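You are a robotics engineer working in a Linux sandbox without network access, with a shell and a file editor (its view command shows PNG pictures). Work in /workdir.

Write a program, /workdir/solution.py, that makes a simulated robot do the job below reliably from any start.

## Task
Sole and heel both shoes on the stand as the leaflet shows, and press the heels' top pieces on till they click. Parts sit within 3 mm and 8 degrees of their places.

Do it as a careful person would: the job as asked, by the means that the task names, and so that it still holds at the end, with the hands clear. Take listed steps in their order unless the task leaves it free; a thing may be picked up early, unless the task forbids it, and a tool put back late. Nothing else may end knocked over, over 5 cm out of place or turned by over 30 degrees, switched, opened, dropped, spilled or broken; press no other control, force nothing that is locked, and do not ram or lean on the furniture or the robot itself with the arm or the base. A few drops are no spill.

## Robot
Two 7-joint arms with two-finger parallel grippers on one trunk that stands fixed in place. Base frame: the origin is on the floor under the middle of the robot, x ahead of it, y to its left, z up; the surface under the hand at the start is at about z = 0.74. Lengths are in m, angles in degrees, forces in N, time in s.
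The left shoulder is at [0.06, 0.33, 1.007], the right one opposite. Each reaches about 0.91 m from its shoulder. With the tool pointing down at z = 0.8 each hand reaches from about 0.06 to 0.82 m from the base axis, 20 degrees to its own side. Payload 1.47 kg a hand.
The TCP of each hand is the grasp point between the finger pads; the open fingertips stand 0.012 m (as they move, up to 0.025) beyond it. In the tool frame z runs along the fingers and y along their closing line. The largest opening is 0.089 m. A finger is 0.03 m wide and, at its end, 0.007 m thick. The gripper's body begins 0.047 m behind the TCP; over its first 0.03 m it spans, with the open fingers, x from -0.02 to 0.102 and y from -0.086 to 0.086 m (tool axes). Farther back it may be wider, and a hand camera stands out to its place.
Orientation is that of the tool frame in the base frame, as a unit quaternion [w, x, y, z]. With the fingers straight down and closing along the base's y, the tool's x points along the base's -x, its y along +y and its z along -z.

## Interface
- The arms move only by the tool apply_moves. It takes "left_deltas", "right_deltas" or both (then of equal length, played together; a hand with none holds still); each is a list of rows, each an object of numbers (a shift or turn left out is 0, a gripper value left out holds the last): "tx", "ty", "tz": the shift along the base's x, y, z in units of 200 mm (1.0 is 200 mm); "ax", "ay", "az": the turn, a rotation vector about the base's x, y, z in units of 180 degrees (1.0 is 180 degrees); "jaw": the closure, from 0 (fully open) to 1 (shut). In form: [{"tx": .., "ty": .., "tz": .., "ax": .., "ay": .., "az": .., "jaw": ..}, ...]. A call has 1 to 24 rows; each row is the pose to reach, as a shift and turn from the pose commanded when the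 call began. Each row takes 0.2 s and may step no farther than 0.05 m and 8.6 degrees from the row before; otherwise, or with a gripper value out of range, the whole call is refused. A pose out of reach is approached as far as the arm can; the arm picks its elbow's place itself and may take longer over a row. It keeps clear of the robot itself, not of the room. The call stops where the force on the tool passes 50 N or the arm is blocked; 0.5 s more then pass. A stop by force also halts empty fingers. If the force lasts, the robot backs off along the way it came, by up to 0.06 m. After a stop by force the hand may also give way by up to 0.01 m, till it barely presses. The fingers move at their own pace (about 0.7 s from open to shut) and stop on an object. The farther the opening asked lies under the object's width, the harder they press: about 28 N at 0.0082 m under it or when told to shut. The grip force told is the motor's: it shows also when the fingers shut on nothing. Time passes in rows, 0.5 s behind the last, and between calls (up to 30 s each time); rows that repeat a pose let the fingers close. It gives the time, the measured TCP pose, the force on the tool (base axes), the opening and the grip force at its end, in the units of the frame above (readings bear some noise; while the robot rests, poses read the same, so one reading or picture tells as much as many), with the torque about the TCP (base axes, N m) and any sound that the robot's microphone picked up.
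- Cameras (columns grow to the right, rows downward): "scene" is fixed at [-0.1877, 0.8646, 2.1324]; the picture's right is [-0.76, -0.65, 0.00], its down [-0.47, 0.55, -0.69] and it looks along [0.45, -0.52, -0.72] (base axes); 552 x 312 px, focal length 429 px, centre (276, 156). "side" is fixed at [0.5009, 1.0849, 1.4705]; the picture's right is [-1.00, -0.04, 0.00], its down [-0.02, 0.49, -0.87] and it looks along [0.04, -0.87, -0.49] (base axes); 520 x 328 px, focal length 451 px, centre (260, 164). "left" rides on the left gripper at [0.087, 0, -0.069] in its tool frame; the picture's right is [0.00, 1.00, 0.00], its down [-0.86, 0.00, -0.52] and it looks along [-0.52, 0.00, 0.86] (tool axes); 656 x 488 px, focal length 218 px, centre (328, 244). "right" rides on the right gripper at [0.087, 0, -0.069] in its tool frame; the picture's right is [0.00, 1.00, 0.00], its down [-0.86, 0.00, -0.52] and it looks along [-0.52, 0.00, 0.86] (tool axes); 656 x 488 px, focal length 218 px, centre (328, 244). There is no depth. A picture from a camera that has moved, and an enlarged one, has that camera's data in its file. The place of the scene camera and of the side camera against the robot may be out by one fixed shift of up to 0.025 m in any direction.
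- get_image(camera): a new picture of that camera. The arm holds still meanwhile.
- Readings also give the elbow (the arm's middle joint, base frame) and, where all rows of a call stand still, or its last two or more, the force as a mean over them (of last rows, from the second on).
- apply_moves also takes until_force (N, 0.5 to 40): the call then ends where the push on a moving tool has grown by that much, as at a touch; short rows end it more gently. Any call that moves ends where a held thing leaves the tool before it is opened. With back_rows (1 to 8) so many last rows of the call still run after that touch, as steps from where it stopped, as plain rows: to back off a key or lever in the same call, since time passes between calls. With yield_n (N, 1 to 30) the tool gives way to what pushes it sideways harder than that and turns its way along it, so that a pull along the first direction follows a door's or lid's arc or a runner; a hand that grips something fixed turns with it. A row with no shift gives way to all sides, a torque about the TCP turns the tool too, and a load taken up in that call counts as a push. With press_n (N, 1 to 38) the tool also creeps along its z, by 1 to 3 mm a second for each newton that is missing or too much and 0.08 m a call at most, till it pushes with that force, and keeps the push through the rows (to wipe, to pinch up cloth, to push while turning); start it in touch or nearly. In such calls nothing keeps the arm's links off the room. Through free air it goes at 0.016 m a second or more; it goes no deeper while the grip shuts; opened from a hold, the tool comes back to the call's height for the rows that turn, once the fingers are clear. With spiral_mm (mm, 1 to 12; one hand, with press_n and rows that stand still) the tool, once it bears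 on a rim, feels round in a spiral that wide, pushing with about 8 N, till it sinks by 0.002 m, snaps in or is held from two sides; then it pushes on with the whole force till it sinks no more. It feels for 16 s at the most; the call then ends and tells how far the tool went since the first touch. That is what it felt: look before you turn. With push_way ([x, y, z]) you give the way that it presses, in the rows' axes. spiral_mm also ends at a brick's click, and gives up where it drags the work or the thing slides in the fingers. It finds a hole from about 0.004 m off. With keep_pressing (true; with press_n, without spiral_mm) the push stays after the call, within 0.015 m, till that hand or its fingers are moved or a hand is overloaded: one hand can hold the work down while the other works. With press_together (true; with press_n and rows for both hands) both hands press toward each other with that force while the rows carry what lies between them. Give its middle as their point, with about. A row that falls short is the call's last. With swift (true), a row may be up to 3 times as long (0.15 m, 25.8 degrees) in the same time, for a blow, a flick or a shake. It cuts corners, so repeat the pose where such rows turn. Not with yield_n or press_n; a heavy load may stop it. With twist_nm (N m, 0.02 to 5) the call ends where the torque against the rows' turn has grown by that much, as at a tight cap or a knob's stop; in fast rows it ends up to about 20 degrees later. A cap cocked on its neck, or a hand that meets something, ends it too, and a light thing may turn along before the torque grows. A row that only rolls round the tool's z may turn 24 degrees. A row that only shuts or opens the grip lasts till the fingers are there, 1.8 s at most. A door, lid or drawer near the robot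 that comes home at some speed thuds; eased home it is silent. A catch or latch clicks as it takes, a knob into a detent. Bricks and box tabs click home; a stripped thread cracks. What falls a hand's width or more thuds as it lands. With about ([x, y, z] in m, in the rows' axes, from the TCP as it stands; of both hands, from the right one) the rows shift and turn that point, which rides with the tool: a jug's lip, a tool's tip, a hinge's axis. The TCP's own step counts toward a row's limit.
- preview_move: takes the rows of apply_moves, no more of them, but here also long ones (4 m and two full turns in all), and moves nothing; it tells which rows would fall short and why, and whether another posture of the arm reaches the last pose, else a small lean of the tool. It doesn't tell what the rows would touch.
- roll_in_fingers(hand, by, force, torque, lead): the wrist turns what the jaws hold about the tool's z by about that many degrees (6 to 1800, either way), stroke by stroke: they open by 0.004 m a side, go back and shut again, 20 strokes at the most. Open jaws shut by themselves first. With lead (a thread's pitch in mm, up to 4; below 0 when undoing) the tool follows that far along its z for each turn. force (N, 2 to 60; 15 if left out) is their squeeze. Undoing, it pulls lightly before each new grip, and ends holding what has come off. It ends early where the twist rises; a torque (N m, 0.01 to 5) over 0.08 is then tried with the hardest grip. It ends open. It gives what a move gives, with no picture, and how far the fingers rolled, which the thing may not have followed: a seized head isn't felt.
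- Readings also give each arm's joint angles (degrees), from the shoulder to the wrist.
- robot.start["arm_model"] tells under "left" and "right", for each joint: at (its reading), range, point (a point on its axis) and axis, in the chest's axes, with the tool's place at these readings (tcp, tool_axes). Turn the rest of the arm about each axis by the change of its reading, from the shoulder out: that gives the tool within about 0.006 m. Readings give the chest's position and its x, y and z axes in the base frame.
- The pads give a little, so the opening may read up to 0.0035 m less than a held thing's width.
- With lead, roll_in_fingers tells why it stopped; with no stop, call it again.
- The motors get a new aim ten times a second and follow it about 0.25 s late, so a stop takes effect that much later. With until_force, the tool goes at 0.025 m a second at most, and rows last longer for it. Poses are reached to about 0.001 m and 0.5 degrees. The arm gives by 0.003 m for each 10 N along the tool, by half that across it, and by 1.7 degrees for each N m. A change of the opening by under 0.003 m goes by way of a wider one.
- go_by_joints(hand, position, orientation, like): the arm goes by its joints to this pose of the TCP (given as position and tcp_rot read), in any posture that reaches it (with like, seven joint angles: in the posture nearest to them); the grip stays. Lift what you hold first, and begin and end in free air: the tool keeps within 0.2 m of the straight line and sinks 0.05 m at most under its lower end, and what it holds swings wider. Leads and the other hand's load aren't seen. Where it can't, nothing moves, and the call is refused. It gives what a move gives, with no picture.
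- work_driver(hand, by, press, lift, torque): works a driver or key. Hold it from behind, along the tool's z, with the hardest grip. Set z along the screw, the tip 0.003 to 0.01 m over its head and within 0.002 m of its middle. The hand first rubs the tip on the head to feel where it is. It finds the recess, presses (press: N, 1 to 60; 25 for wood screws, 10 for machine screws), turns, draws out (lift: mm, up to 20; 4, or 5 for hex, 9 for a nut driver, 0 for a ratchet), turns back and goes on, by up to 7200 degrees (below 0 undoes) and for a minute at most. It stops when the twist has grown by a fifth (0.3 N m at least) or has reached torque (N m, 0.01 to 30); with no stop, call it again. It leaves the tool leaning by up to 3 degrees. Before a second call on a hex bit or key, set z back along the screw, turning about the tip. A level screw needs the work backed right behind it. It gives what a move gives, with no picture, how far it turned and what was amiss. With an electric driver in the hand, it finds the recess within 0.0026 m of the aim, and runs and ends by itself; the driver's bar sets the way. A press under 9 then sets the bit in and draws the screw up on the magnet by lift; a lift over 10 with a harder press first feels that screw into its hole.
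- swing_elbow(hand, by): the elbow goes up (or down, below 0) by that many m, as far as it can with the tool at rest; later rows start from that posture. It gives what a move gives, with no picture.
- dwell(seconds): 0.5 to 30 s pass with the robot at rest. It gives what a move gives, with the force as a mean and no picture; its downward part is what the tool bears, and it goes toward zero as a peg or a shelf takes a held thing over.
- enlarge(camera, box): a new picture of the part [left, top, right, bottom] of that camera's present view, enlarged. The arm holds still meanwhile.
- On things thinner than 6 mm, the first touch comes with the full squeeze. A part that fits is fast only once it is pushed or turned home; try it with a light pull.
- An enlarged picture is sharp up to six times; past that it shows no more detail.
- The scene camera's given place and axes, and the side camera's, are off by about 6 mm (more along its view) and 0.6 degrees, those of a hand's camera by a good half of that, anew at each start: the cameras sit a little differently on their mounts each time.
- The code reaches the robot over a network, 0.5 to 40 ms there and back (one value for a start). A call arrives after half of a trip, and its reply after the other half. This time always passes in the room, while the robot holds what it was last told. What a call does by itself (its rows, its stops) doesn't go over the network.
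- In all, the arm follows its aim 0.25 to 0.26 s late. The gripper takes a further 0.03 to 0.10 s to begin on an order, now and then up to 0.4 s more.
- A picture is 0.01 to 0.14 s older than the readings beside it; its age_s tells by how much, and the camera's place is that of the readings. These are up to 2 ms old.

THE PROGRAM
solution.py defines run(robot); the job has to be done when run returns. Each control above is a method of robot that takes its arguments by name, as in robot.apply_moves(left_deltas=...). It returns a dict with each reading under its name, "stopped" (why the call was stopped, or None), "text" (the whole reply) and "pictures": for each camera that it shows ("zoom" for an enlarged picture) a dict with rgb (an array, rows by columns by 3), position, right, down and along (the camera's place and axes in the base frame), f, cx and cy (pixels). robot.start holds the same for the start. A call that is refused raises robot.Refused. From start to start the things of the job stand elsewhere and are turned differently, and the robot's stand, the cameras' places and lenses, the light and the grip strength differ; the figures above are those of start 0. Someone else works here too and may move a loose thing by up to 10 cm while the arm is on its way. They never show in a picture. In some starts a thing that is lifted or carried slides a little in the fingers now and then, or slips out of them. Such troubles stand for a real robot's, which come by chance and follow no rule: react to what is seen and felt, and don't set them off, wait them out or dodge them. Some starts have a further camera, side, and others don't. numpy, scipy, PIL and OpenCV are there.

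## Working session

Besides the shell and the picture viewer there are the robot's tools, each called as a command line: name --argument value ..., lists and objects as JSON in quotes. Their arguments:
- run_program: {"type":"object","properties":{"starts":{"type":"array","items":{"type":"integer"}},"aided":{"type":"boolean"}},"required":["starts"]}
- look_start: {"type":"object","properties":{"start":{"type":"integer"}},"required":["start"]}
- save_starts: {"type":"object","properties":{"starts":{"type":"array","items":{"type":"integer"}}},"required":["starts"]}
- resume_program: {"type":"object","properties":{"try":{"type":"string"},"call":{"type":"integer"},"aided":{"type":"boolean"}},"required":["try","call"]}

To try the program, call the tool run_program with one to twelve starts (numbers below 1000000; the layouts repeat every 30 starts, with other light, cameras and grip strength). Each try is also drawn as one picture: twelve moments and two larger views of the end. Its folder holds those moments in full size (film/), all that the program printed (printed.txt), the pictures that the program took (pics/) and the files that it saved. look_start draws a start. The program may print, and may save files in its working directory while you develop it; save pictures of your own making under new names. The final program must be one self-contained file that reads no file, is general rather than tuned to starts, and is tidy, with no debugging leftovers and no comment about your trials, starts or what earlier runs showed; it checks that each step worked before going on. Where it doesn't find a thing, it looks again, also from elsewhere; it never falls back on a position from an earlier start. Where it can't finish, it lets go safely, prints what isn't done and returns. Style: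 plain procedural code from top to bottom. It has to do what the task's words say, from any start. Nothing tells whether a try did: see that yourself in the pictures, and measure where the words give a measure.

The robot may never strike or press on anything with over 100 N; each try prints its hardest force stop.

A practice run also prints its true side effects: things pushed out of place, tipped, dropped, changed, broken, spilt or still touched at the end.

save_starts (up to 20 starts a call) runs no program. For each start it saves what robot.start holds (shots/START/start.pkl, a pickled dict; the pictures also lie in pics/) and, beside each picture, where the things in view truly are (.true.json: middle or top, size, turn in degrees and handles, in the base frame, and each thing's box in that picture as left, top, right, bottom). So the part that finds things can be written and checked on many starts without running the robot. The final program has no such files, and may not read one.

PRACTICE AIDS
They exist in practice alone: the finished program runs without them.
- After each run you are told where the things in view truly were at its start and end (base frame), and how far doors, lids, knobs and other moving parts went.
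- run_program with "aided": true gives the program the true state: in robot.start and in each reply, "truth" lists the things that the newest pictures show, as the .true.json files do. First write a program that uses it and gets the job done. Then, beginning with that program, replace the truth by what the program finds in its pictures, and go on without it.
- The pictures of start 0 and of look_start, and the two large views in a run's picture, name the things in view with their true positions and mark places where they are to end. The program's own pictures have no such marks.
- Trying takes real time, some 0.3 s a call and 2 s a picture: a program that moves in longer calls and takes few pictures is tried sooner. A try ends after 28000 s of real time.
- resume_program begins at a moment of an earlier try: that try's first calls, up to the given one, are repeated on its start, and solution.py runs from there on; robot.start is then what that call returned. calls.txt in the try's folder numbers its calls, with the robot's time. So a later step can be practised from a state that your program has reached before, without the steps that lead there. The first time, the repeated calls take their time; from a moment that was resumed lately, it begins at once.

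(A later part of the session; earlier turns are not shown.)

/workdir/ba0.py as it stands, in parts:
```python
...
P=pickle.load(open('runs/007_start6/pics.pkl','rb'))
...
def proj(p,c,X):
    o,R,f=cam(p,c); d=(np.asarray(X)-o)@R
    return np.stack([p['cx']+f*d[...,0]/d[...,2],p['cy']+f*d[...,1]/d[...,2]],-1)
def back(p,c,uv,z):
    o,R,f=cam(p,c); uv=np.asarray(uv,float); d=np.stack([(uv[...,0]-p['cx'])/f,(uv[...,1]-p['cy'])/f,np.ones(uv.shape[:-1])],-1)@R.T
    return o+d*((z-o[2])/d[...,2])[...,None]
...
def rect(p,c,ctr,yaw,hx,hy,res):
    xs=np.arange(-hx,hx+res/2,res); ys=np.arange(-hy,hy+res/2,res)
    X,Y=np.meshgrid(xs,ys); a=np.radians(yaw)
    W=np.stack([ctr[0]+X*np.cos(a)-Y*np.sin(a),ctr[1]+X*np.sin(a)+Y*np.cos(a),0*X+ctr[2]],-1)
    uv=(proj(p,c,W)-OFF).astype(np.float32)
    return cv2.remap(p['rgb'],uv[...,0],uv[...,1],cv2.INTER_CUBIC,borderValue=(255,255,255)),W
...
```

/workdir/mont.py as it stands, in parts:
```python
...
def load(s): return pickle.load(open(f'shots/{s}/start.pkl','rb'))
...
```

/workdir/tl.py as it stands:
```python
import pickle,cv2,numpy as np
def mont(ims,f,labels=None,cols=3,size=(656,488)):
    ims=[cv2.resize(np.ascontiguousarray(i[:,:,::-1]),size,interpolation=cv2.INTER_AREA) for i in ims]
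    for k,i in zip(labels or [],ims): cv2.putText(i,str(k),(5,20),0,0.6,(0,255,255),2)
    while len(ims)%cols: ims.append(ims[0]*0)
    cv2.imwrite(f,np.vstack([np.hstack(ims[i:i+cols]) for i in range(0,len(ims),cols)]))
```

```bash
cd /workdir; cat > g1.py <<'E'
from ba0 import *
c=np.load('c6.npy')
off={'s%dz'%i:(656*(i%3),488*(i//3)) for i in range(9)}
def tri(d):
    ob=[(P[k],np.array(v)-off[k]+0.5) for k,v in d.items()]
    s=least_squares(lambda X:np.concatenate([proj(p,c,X)-uv for p,uv in ob]),[0.6,-0.15,0.88],x_scale=1e-3)
    return np.round(s.x,4),np.round(np.abs(s.fun).max(),1)
print('cornerL',tri({'s0z':(289,276),'s1z':(931,231),'s2z':(1635,291),'s3z':(286,675),'s4z':(1267,580)}))
print('cornerR',tri({'s0z':(347,276),'s1z':(968,272),'s2z':(1679,257),'s3z':(286,744),'s4z':(1248,708)}))
print('toe',tri({'s1z':(1213,46),'s2z':(1441,18),'s3z':(648,715)}))
print('toefloor',tri({'s1z':(1206,49),'s2z':(1446,20),'s3z':(640,715)}))
print('pinrear',tri({'s0z':(318,386),'s1z':(874,346),'s2z':(1723,376),'s3z':(152,724),'s4z':(1088,776),'s5z':(1654,716),'s6z':(233,1108)}))
print('pinfront',tri({'s0z':(318,328),'s1z':(911,315),'s2z':(1690,339),'s3z':(220,724),'s4z':(1222,775),'s5z':(1706,592)}))
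print('pegrear',tri({'s0z':(314,248),'s1z':(967,235),'s2z':(1637,260),'s3z':(318,705)}))
print('pegfront',tri({'s0z':(314,143),'s1z':(1050,168),'s2z':(1566,182),'s3z':(443,705),'s7z':(952,1252)}))
print('L cornerL',tri({'s0z':(72,275),'s1z':(767,50),'s8z':(1577,1209)}))
print('L cornerR',tri({'s0z':(129,275),'s1z':(814,102),'s8z':(1621,1246)}))
print('L pinrear',tri({'s0z':(30,386),'s2z':(1500,479),'s8z':(1517,1305)}))
print('L pinfront',tri({'s0z':(30,328),'s1z':(694,90),'s8z':(1555,1260)}))
E
python3 g1.py
```

```text
cornerL (array([ 0.6196, -0.1277,  0.8709]), np.float64(1.0))
cornerR (array([ 0.6196, -0.1585,  0.8717]), np.float64(0.6))
toe (array([ 0.7825, -0.1469,  0.8701]), np.float64(1.0))
toefloor (array([ 0.7825, -0.1472,  0.8644]), np.float64(0.2))
pinrear (array([ 0.5774, -0.1449,  0.9208]), np.float64(2.6))
pinfront (array([ 0.6014, -0.1448,  0.9208]), np.float64(1.1))
pegrear (array([ 0.6343, -0.1411,  0.877 ]), np.float64(0.5))
pegfront (array([ 0.6887, -0.141 ,  0.8772]), np.float64(1.1))
L cornerL (array([ 0.6196, -0.0118,  0.8714]), np.float64(0.3))
L cornerR (array([ 0.6196, -0.0424,  0.8713]), np.float64(0.3))
L pinrear (array([ 0.5804, -0.0206,  0.9137]), np.float64(27.4))
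L pinfront (array([ 0.6015, -0.0252,  0.9206]), np.float64(0.9))
```

```bash
cd /workdir; cat > g2.py <<'E'
from ba0 import *
from scipy.ndimage import map_coordinates,gaussian_filter1d
c=np.load('c6.npy')
def show(name,key,ctr,yaw,hx,hy,res=0.0002):
    im,W=rect(P[key],c,ctr,yaw,hx,hy,res); return im
ims=[show('',k,[0.5894+0.095,-0.1449,0.871],0,0.14,0.055) for k in ('s0z','s1z','s3z')]
a=np.radians(-10); o=np.array([0.55085,-0.30475,0.762])
ims.append(show('','o0z',o+0.095*np.array([np.cos(a),np.sin(a),0]),-10,0.14,0.055))
cv2.imwrite('v/m1.png',np.vstack(ims)[:,:,::-1])
E
python3 g2.py
```

```text
(no output)
```

View /workdir/v/m1.png

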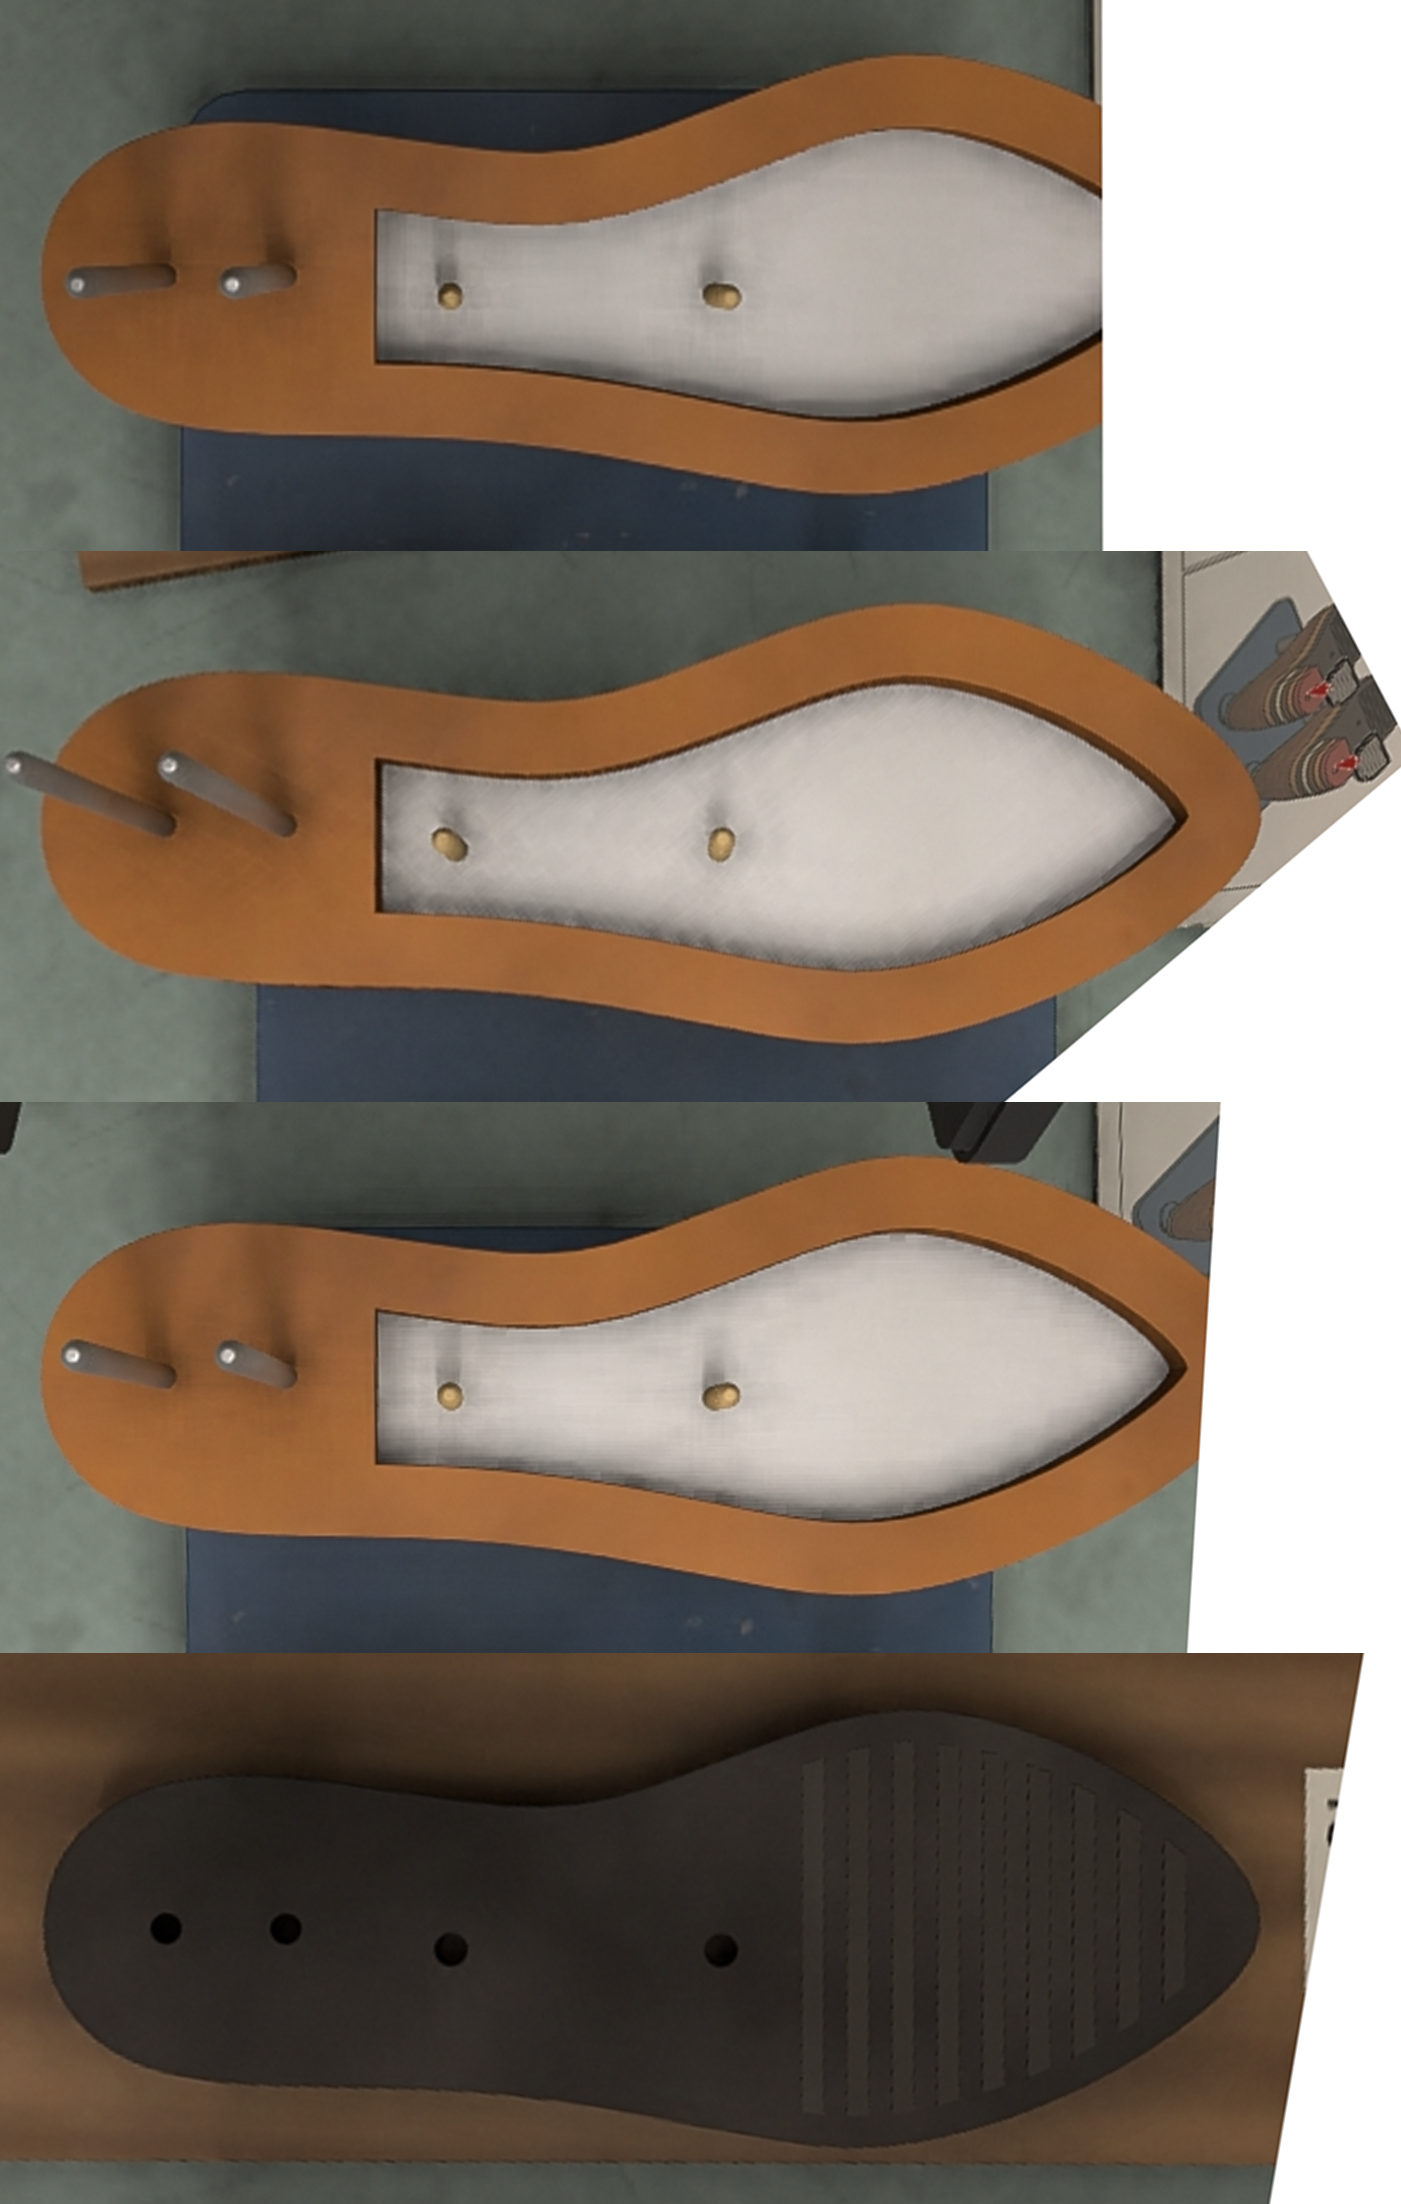

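```bash
cd /workdir; cat > g3.py <<'E'
from ba0 import *
from scipy.ndimage import map_coordinates,gaussian_filter1d
from scipy.interpolate import CubicSpline
c=np.load('c6.npy')
def spline(K,closed,n):
    K=np.array(K,float)
    if closed: K=np.vstack([K,K[:1]])
    t=np.r_[0,np.cumsum(np.linalg.norm(np.diff(K,axis=0),axis=1))]
    s=CubicSpline(t,K,bc_type='periodic' if closed else 'not-a-knot'); u=np.linspace(0,t[-1],n)
    d=s(u,1); d/=np.linalg.norm(d,axis=1)[:,None]
    return s(u),np.c_[d[:,1],-d[:,0]]
def meas(key,o,yaw,pts,nrm,rng,feat):
    a=np.radians(yaw); R=np.array([[np.cos(a),-np.sin(a)],[np.sin(a),np.cos(a)]])
    s=np.arange(-rng,rng,0.05); L=pts[:,None]+s[None,:,None]*nrm[:,None]
    W=np.concatenate([L@R.T/1000+o[:2],np.full(L.shape[:2]+(1,),o[2])],-1)
    uv=proj(P[key],c,W)-0.5; im=P[key]['rgb'].astype(float)
    I=np.stack([map_coordinates(im[...,k],[uv[...,1],uv[...,0]],order=3,cval=np.nan) for k in range(3)],-1)
    g=feat(gaussian_filter1d(gaussian_filter1d(I,4,axis=1,order=1),1,axis=0)); ok=np.isfinite(g).all(1)
    j=np.nan_to_num(g).argmax(1); e=pts+s[j][:,None]*nrm
    return np.where(ok[:,None],e,np.nan),s[j]
def px(L): return [((u-700)*0.2+95,(v-826)*0.2) for u,v in L]
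def refit(K,closed,views,feat,n=400,rngs=(2.5,1.2,0.8)):
    K=np.array(K,float)
    for rng in rngs:
        pts,nrm=spline(K,closed,n)
        D=np.array([((meas(k,o,y,pts,nrm,rng,feat)[0]-pts)*nrm).sum(1) for k,o,y in views]); d=np.nanmedian(D,0); ok=np.isfinite(d)
        E=pts+np.nan_to_num(d)[:,None]*nrm
        kn=nrm[[np.argmin(np.linalg.norm(pts-k,axis=1)) for k in K]]
        def res(x):
            q,_=spline(K+x[:,None]*kn,closed,n); return ((q-E)*nrm).sum(1)[ok]
        s=least_squares(res,np.zeros(len(K)),loss='soft_l1',f_scale=0.1); K=K+s.x[:,None]*kn
    print('rms',np.round(np.median(np.abs(s.fun)),3),np.round(np.percentile(np.abs(s.fun),95),2),'views',np.round(np.nanmedian(D,1),2))
    return K
S=np.array([0.5894,-0.1449,0.871]); O=np.array([0.55085,-0.30475,0.762])
out=px([(42,826),(55,770),(100,712),(160,682),(230,672),(330,679),(440,694),(540,702),(630,688),(720,657),(810,622),(900,603),(980,612),(1070,645),(1160,700),(1225,750),(1252,788),(1260,820),(1248,858),(1200,902),(1120,955),(1030,1003),(940,1034),(850,1043),(760,1032),(650,1011),(530,993),(400,986),(270,984),(170,972),(100,940),(56,885)])
mag=lambda g:np.linalg.norm(g,axis=-1); redd=lambda g:-(g[...,0]-g[...,2])
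K1=refit(out,True,[(k,S,0) for k in('s0z','s1z','s2z','s3z','s7z')],redd)
K2=refit(K1,True,[(k,O,-10) for k in('o0z','o1z','o2z')],lambda g:-redd(g),rngs=(1.2,0.8))
print(np.round(K1,1).tolist()); print(np.round(K2-K1,1).tolist())
rec=px([(376,913),(460,915),(560,923),(660,940),(760,960),(850,971),(930,962),(1020,930),(1110,880),(1187,819)])
K3=refit(rec,False,[(k,S,0) for k in('s0z','s1z','s2z','s3z','s7z')],redd,n=150)
rec=px([(1187,819),(1120,763),(1040,714),(970,686),(900,676),(820,695),(730,731),(640,762),(545,777),(460,771),(376,759)])
K4=refit(rec,False,[(k,S,0) for k in('s0z','s1z','s2z','s3z','s7z')],redd,n=150)
print(np.round(K3,1).tolist(),np.round(K4,1).tolist())
po,no=spline(K1,True,3000)
print([round(np.linalg.norm(po-k,axis=1).min(),2) for k in np.vstack([K3,K4])])
# heel parts
for key,o in dict(cream0z=(0.6656,-0.42805,0.763),brown0z=(0.50395,-0.40015,0.763),orange0z=(0.7464,-0.44205,0.763),red0z=(0.58475,-0.41415,0.763),top0z=(0.4935,-0.4802,0.763),top1z=(0.4935,-0.4802,0.763)).items():
    x=dict(c=[27,30,-35],b=[27,29,-34],o=[27,27.5,-32],r=[27,26,-30],t=[27,25,-28])[key[0]]+[0,0]; x=np.array(x,float)
    def D(x):
        f,w,b,y,r=x; a=np.linspace(np.pi/2,3*np.pi/2,40); u=np.linspace(0.1,0.9,15)
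        p=np.vstack([np.c_[0*u+f,w*(2*u-1)],np.c_[f+(b+w-f)*u,0*u+w],np.c_[b+w+r+(w+r)*np.cos(a),w*np.sin(a)],np.c_[f+(b+w-f)*u,0*u-w]])+[0,y]
        n=np.vstack([np.c_[0*u+1,0*u],np.c_[0*u,0*u+1],np.c_[np.cos(a),np.sin(a)],np.c_[0*u,0*u-1]]); return p,n
    for rng in (2.5,1,0.7):
        p,n=D(x); E,_=meas(key,np.array(o),-10,p,n,rng,mag); ok=np.isfinite(E[:,0])
        s=least_squares(lambda x:((D(x)[0]-E)*n).sum(1)[ok],x,loss='soft_l1',f_scale=0.05); x=s.x
    print(key,np.round(x,2),np.round(np.percentile(np.abs(s.fun),[50,90]),2))
# cork
o=np.array([0.598,-0.499,0.76]); a=np.radians(-10); R=np.array([[np.cos(a),-np.sin(a)],[np.sin(a),np.cos(a)]])
def cp(L): return [((back(P['cork0z'],c,(u-1312+.5,v-488+.5),0.76)-o)[:2]@R*1000) for u,v in L]
A=refit(cp([(1767,923),(1790,858),(1798,795),(1784,715),(1748,630),(1700,558),(1654,510)]),False,[('cork0z',o,-10)],redd,n=100)
B=refit(cp([(1654,510),(1605,565),(1555,645),(1517,730),(1498,810),(1495,870),(1501,924)]),False,[('cork0z',o,-10)],redd,n=100)
print(np.round(A,1).tolist(),np.round(B,1).tolist())
pr=np.vstack([spline(K3,False,1500)[0],spline(K4,False,1500)[0]]); pc=np.vstack([spline(A,False,30)[0],spline(B,False,30)[0]])
def res(x):
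    Rr=np.array([[np.cos(x[3]),-np.sin(x[3])],[np.sin(x[3]),np.cos(x[3])]]); q=pc@Rr.T+x[:2]
    return np.linalg.norm(q[:,None]-pr[None],axis=2).min(1)-x[2]
s=least_squares(res,[153,0,1,0],diff_step=None,x_scale=[1,1,1,0.01],jac='3-point'); print(s.x,np.round(s.fun,2))
o=np.array([0.708,-0.517,0.76])
print([np.round((back(P['shank0z'],c,(u-656+.5,v-488+.5),0.76)-o)[:2]@R*1000,2) for u,v in [(992,571),(994,865),(992,506),(994,929),(952,700),(1034,700),(952,545),(975,572),(1009,572)]])
E
python3 g3.py 2>&1 | grep -v Warn
```

```text
rms 0.013 0.06 views [ 0.    0.05  0.    0.   -0.15]
rms 0.026 0.12 views [ 0.    0.   -0.05]
[[-36.8, -0.0], [-34.6, -11.4], [-25.2, -23.1], [-13.0, -28.9], [1.0, -30.9], [21.0, -29.5], [43.0, -26.4], [63.0, -24.7], [81.0, -27.8], [98.9, -34.1], [117.0, -40.7], [135.0, -44.3], [151.0, -42.6], [169.3, -36.7], [187.9, -26.6], [200.7, -15.9], [205.9, -7.9], [207.0, -1.2], [204.3, 6.3], [195.5, 15.9], [179.6, 26.9], [161.2, 35.9], [143.0, 41.6], [125.0, 43.7], [106.9, 41.7], [84.9, 37.7], [60.9, 33.9], [35.0, 32.2], [9.0, 31.6], [-11.0, 29.2], [-25.2, 23.1], [-34.3, 12.0]]
[[0.3, -0.0], [0.2, 0.1], [0.0, 0.1], [-0.0, -0.1], [-0.0, -0.0], [0.0, -0.1], [0.0, -0.1], [-0.0, -0.0], [0.1, 0.3], [0.1, 0.4], [0.1, 0.4], [0.0, 0.5], [-0.0, 0.2], [-0.2, 0.5], [-0.4, 0.6], [-0.6, 0.5], [-0.5, 0.2], [-0.2, -0.0], [0.3, 0.2], [0.3, 0.4], [0.2, 0.4], [0.1, 0.3], [0.0, 0.2], [-0.0, 0.1], [-0.0, 0.1], [0.0, -0.1], [0.0, -0.1], [0.0, -0.2], [0.0, -0.2], [0.0, -0.1], [0.1, -0.2], [0.2, -0.1]]
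rms 0.023 0.09 views [-0.1   0.1   0.    0.05 -0.25]
rms 0.046 0.2 views [-0.05  0.2  -0.15  0.    0.3 ]
[[30.2, 17.3], [47.0, 18.0], [66.9, 19.9], [86.9, 23.1], [107.0, 26.9], [125.0, 29.1], [141.0, 27.2], [159.1, 21.1], [177.4, 11.4], [192.5, -1.3]] [[192.7, -1.8], [180.2, -14.3], [163.0, -22.5], [148.8, -27.4], [135.0, -29.4], [119.0, -26.1], [100.9, -19.3], [82.9, -13.1], [64.0, -10.2], [47.0, -11.2], [30.2, -13.5]]
[np.float64(14.79), np.float64(14.7), np.float64(14.68), np.float64(14.68), np.float64(14.59), np.float64(14.63), np.float64(14.5), np.float64(14.46), np.float64(14.33), np.float64(14.01), np.float64(14.11), np.float64(14.59), np.float64(15.57), np.float64(15.36), np.float64(14.85), np.float64(14.55), np.float64(14.54), np.float64(14.63), np.float64(14.61), np.float64(14.59), np.float64(14.64)]
cream0z [ 26.97  29.94 -35.41  -0.04  -0.  ] [0.03 0.05]
brown0z [ 27.02  28.67 -33.58   0.08   0.1 ] [0.04 0.1 ]
orange0z [ 2.693e+01  2.747e+01 -3.182e+01 -1.000e-02 -2.000e-01] [0.01 0.05]
red0z [ 2.688e+01  2.613e+01 -2.999e+01 -2.000e-02 -3.300e-01] [0.04 0.07]
top0z [ 26.81  24.92 -28.63  -0.39  -0.27] [0.04 0.09]
top1z [ 26.21  24.98 -28.9   -0.52  -0.63] [0.05 0.2 ]
rms 0.004 0.06 views [0.]
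rms 0.009 0.1 views [0.]
[[-39.2, -22.6], [-27.1, -26.7], [-15.4, -28.2], [-0.7, -25.6], [15.1, -19.2], [28.6, -10.7], [37.3, -2.0]] [[37.6, -1.4], [27.5, 7.7], [12.6, 16.7], [-3.3, 23.4], [-18.1, 27.1], [-29.2, 27.9], [-39.3, 26.8]]
[ 1.53443038e+02 -8.85232143e-02  1.17092812e+00 -4.15104979e-03] [ 0.57  0.44  0.35  0.3   0.28  0.26  0.23  0.15  0.02 -0.14 -0.3  -0.44
 -0.55 -0.64 -0.69 -0.71 -0.69 -0.62 -0.5  -0.33 -0.15  0.03  0.2   0.35
  0.47  0.55  0.57  0.54  0.44  0.28  0.18  0.11  0.06  0.03  0.01  0.
  0.    0.    0.01  0.01  0.01  0.01 -0.01 -0.02 -0.02 -0.01 -0.01 -0.
 -0.01 -0.01 -0.03 -0.04 -0.06 -0.07 -0.08 -0.1  -0.12 -0.12 -0.07  0.05]
[array([26.17, -0.58]), array([-28.1 ,  -0.79]), array([38.07, -0.62]), array([-40.  ,  -0.76]), array([2.46, 6.87]), array([ 2.41, -8.26]), array([30.96,  6.76]), array([25.99,  2.55]), array([25.97, -3.71])]
```

```bash
cd /workdir; df -h . | tail -1; cat >> g3.py <<'E'
print('----')
def res(x):
    Rr=np.array([[np.cos(x[3]),-np.sin(x[3])],[np.sin(x[3]),np.cos(x[3])]]); q=pc@Rr.T+x[:2]
    return np.linalg.norm(q[:,None]-po[None],axis=2).min(1)-x[2]
s=least_squares(res,[153,0,15.8,0],x_scale=[1,1,1,0.01],jac='3-point'); print(s.x,np.round(s.fun,2))
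for n,ctr in (('s3z',S),('s1z',S),('s0z',S),('s2z',S)):
    p,nr=spline(K1,True,300); m=p[:,0]>40; q=p-14.6*nr; m&=np.linalg.norm(q[:,None]-po[None],axis=2).min(1)>14.5
    E,d=meas(n,S,0,q[m],-nr[m],1.2,redd); print(n,np.round(d[::6],1))
# nominal mount
import pickle
from scipy.spatial.transform import Rotation as Rot
L=[]
for s in range(30):
    d=pickle.load(open(f'shots/{s}/start.pkl','rb'))
    for h in('left','right'):
        p=d['pictures'][h]; q=d[h+'_tcp_rot']; R=Rot.from_quat(q,scalar_first=True).as_matrix()
        L.append(np.r_[R.T@(p['position']-d[h+'_position']),R.T@p['along']])
print(np.mean(L,0),np.std(L,0))
E
python3 g3.py 2>&1 | sed -n '/----/,$p'
```

```text
/dev/vda        252G  1.7G   80G   2% /
----
[ 1.53494165e+02 -4.06469393e-01  1.58630716e+01 -9.66621861e-03] [ 0.31  0.17  0.06 -0.01 -0.03 -0.02  0.02  0.04  0.02 -0.04 -0.11 -0.15
 -0.16 -0.14 -0.12 -0.09 -0.06 -0.04 -0.03 -0.02 -0.03 -0.06 -0.07 -0.06
 -0.02  0.06  0.15  0.23  0.25  0.08 -0.15  0.14  0.14  0.07  0.01 -0.03
 -0.04 -0.05 -0.04 -0.03 -0.01 -0.    0.    0.    0.    0.   -0.   -0.01
 -0.01 -0.02 -0.02 -0.02 -0.01  0.01  0.01  0.01 -0.02 -0.05 -0.04  0.06]
s3z [ 0.  -0.  -0.   0.1 -0.  -0.   0.  -0.   0.1  0.1  0.8 -0.1  0.   0.
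  0.1  0.2  0.2 -0.2 -0.3 -0.2 -0.2 -0.1  0.1  0.1  0.1  0.1  0.   0.1
  0.1  0.1  0.1  0.1  0.2]
s1z [ 0.2  0.3  0.2  0.2  0.2  0.3  0.3  0.2  0.6  0.8  0.8 -0.3 -0.3 -0.3
 -0.2 -0.2 -0.  -0.2 -0.  -0.  -0.  -0.   0.1  0.1  0.1  0.2  0.1  0.2
  0.3  0.2  0.2  0.2  0.2]
s0z [ 0.1 -0.   0.  -0.  -0.  -0.  -0.1 -0.1  0.   0.3  0.4  0.6  0.5 -1.2
 -1.2 -1.2 -1.2 -1.2 -1.2 -1.2 -0.5 -0.4 -0.2 -0.2 -0.1  0.  -0.1 -0.1
  0.   0.  -0.  -0.   0. ]
s2z [-0.1 -0.2 -0.1 -0.1 -0.1 -0.1 -0.2 -0.2 -0.2 -0.2 -0.2 -0.   0.1  0.3
  0.5  0.4  0.4 -0.2 -0.3 -0.2 -0.2 -0.2 -0.  -0.1  0.   0.   0.   0.
  0.1  0.1  0.1  0.1  0.1]
[ 8.66259864e-02  8.40333093e-05 -6.92712343e-02 -5.17378206e-01
  3.16429924e-04  8.55765558e-01] [0.00036946 0.00038785 0.00069994 0.00069    0.00083286 0.00040975]
```

```bash
cd /workdir; cat > g4.py <<'E'
from ba0 import *
ims=[]
for s in range(30):
    d=pickle.load(open(f'shots/{s}/start.pkl','rb'))
    im,W=rect(d['pictures']['right'],np.zeros(7),[0.7,-0.15,0.745],0,0.3,0.45,0.002)
    im=np.ascontiguousarray(im.transpose(1,0,2)[::-1,::-1])
    for x in (0.8,0.9): y=int((1.0-x)/0.002); im[y,::3]=(255,255,0)
    ims.append(im)
mont(ims,'v/m1.png',list(range(30)),cols=5,size=(400,267))
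E
python3 g4.py
```

```text
(no output)
```

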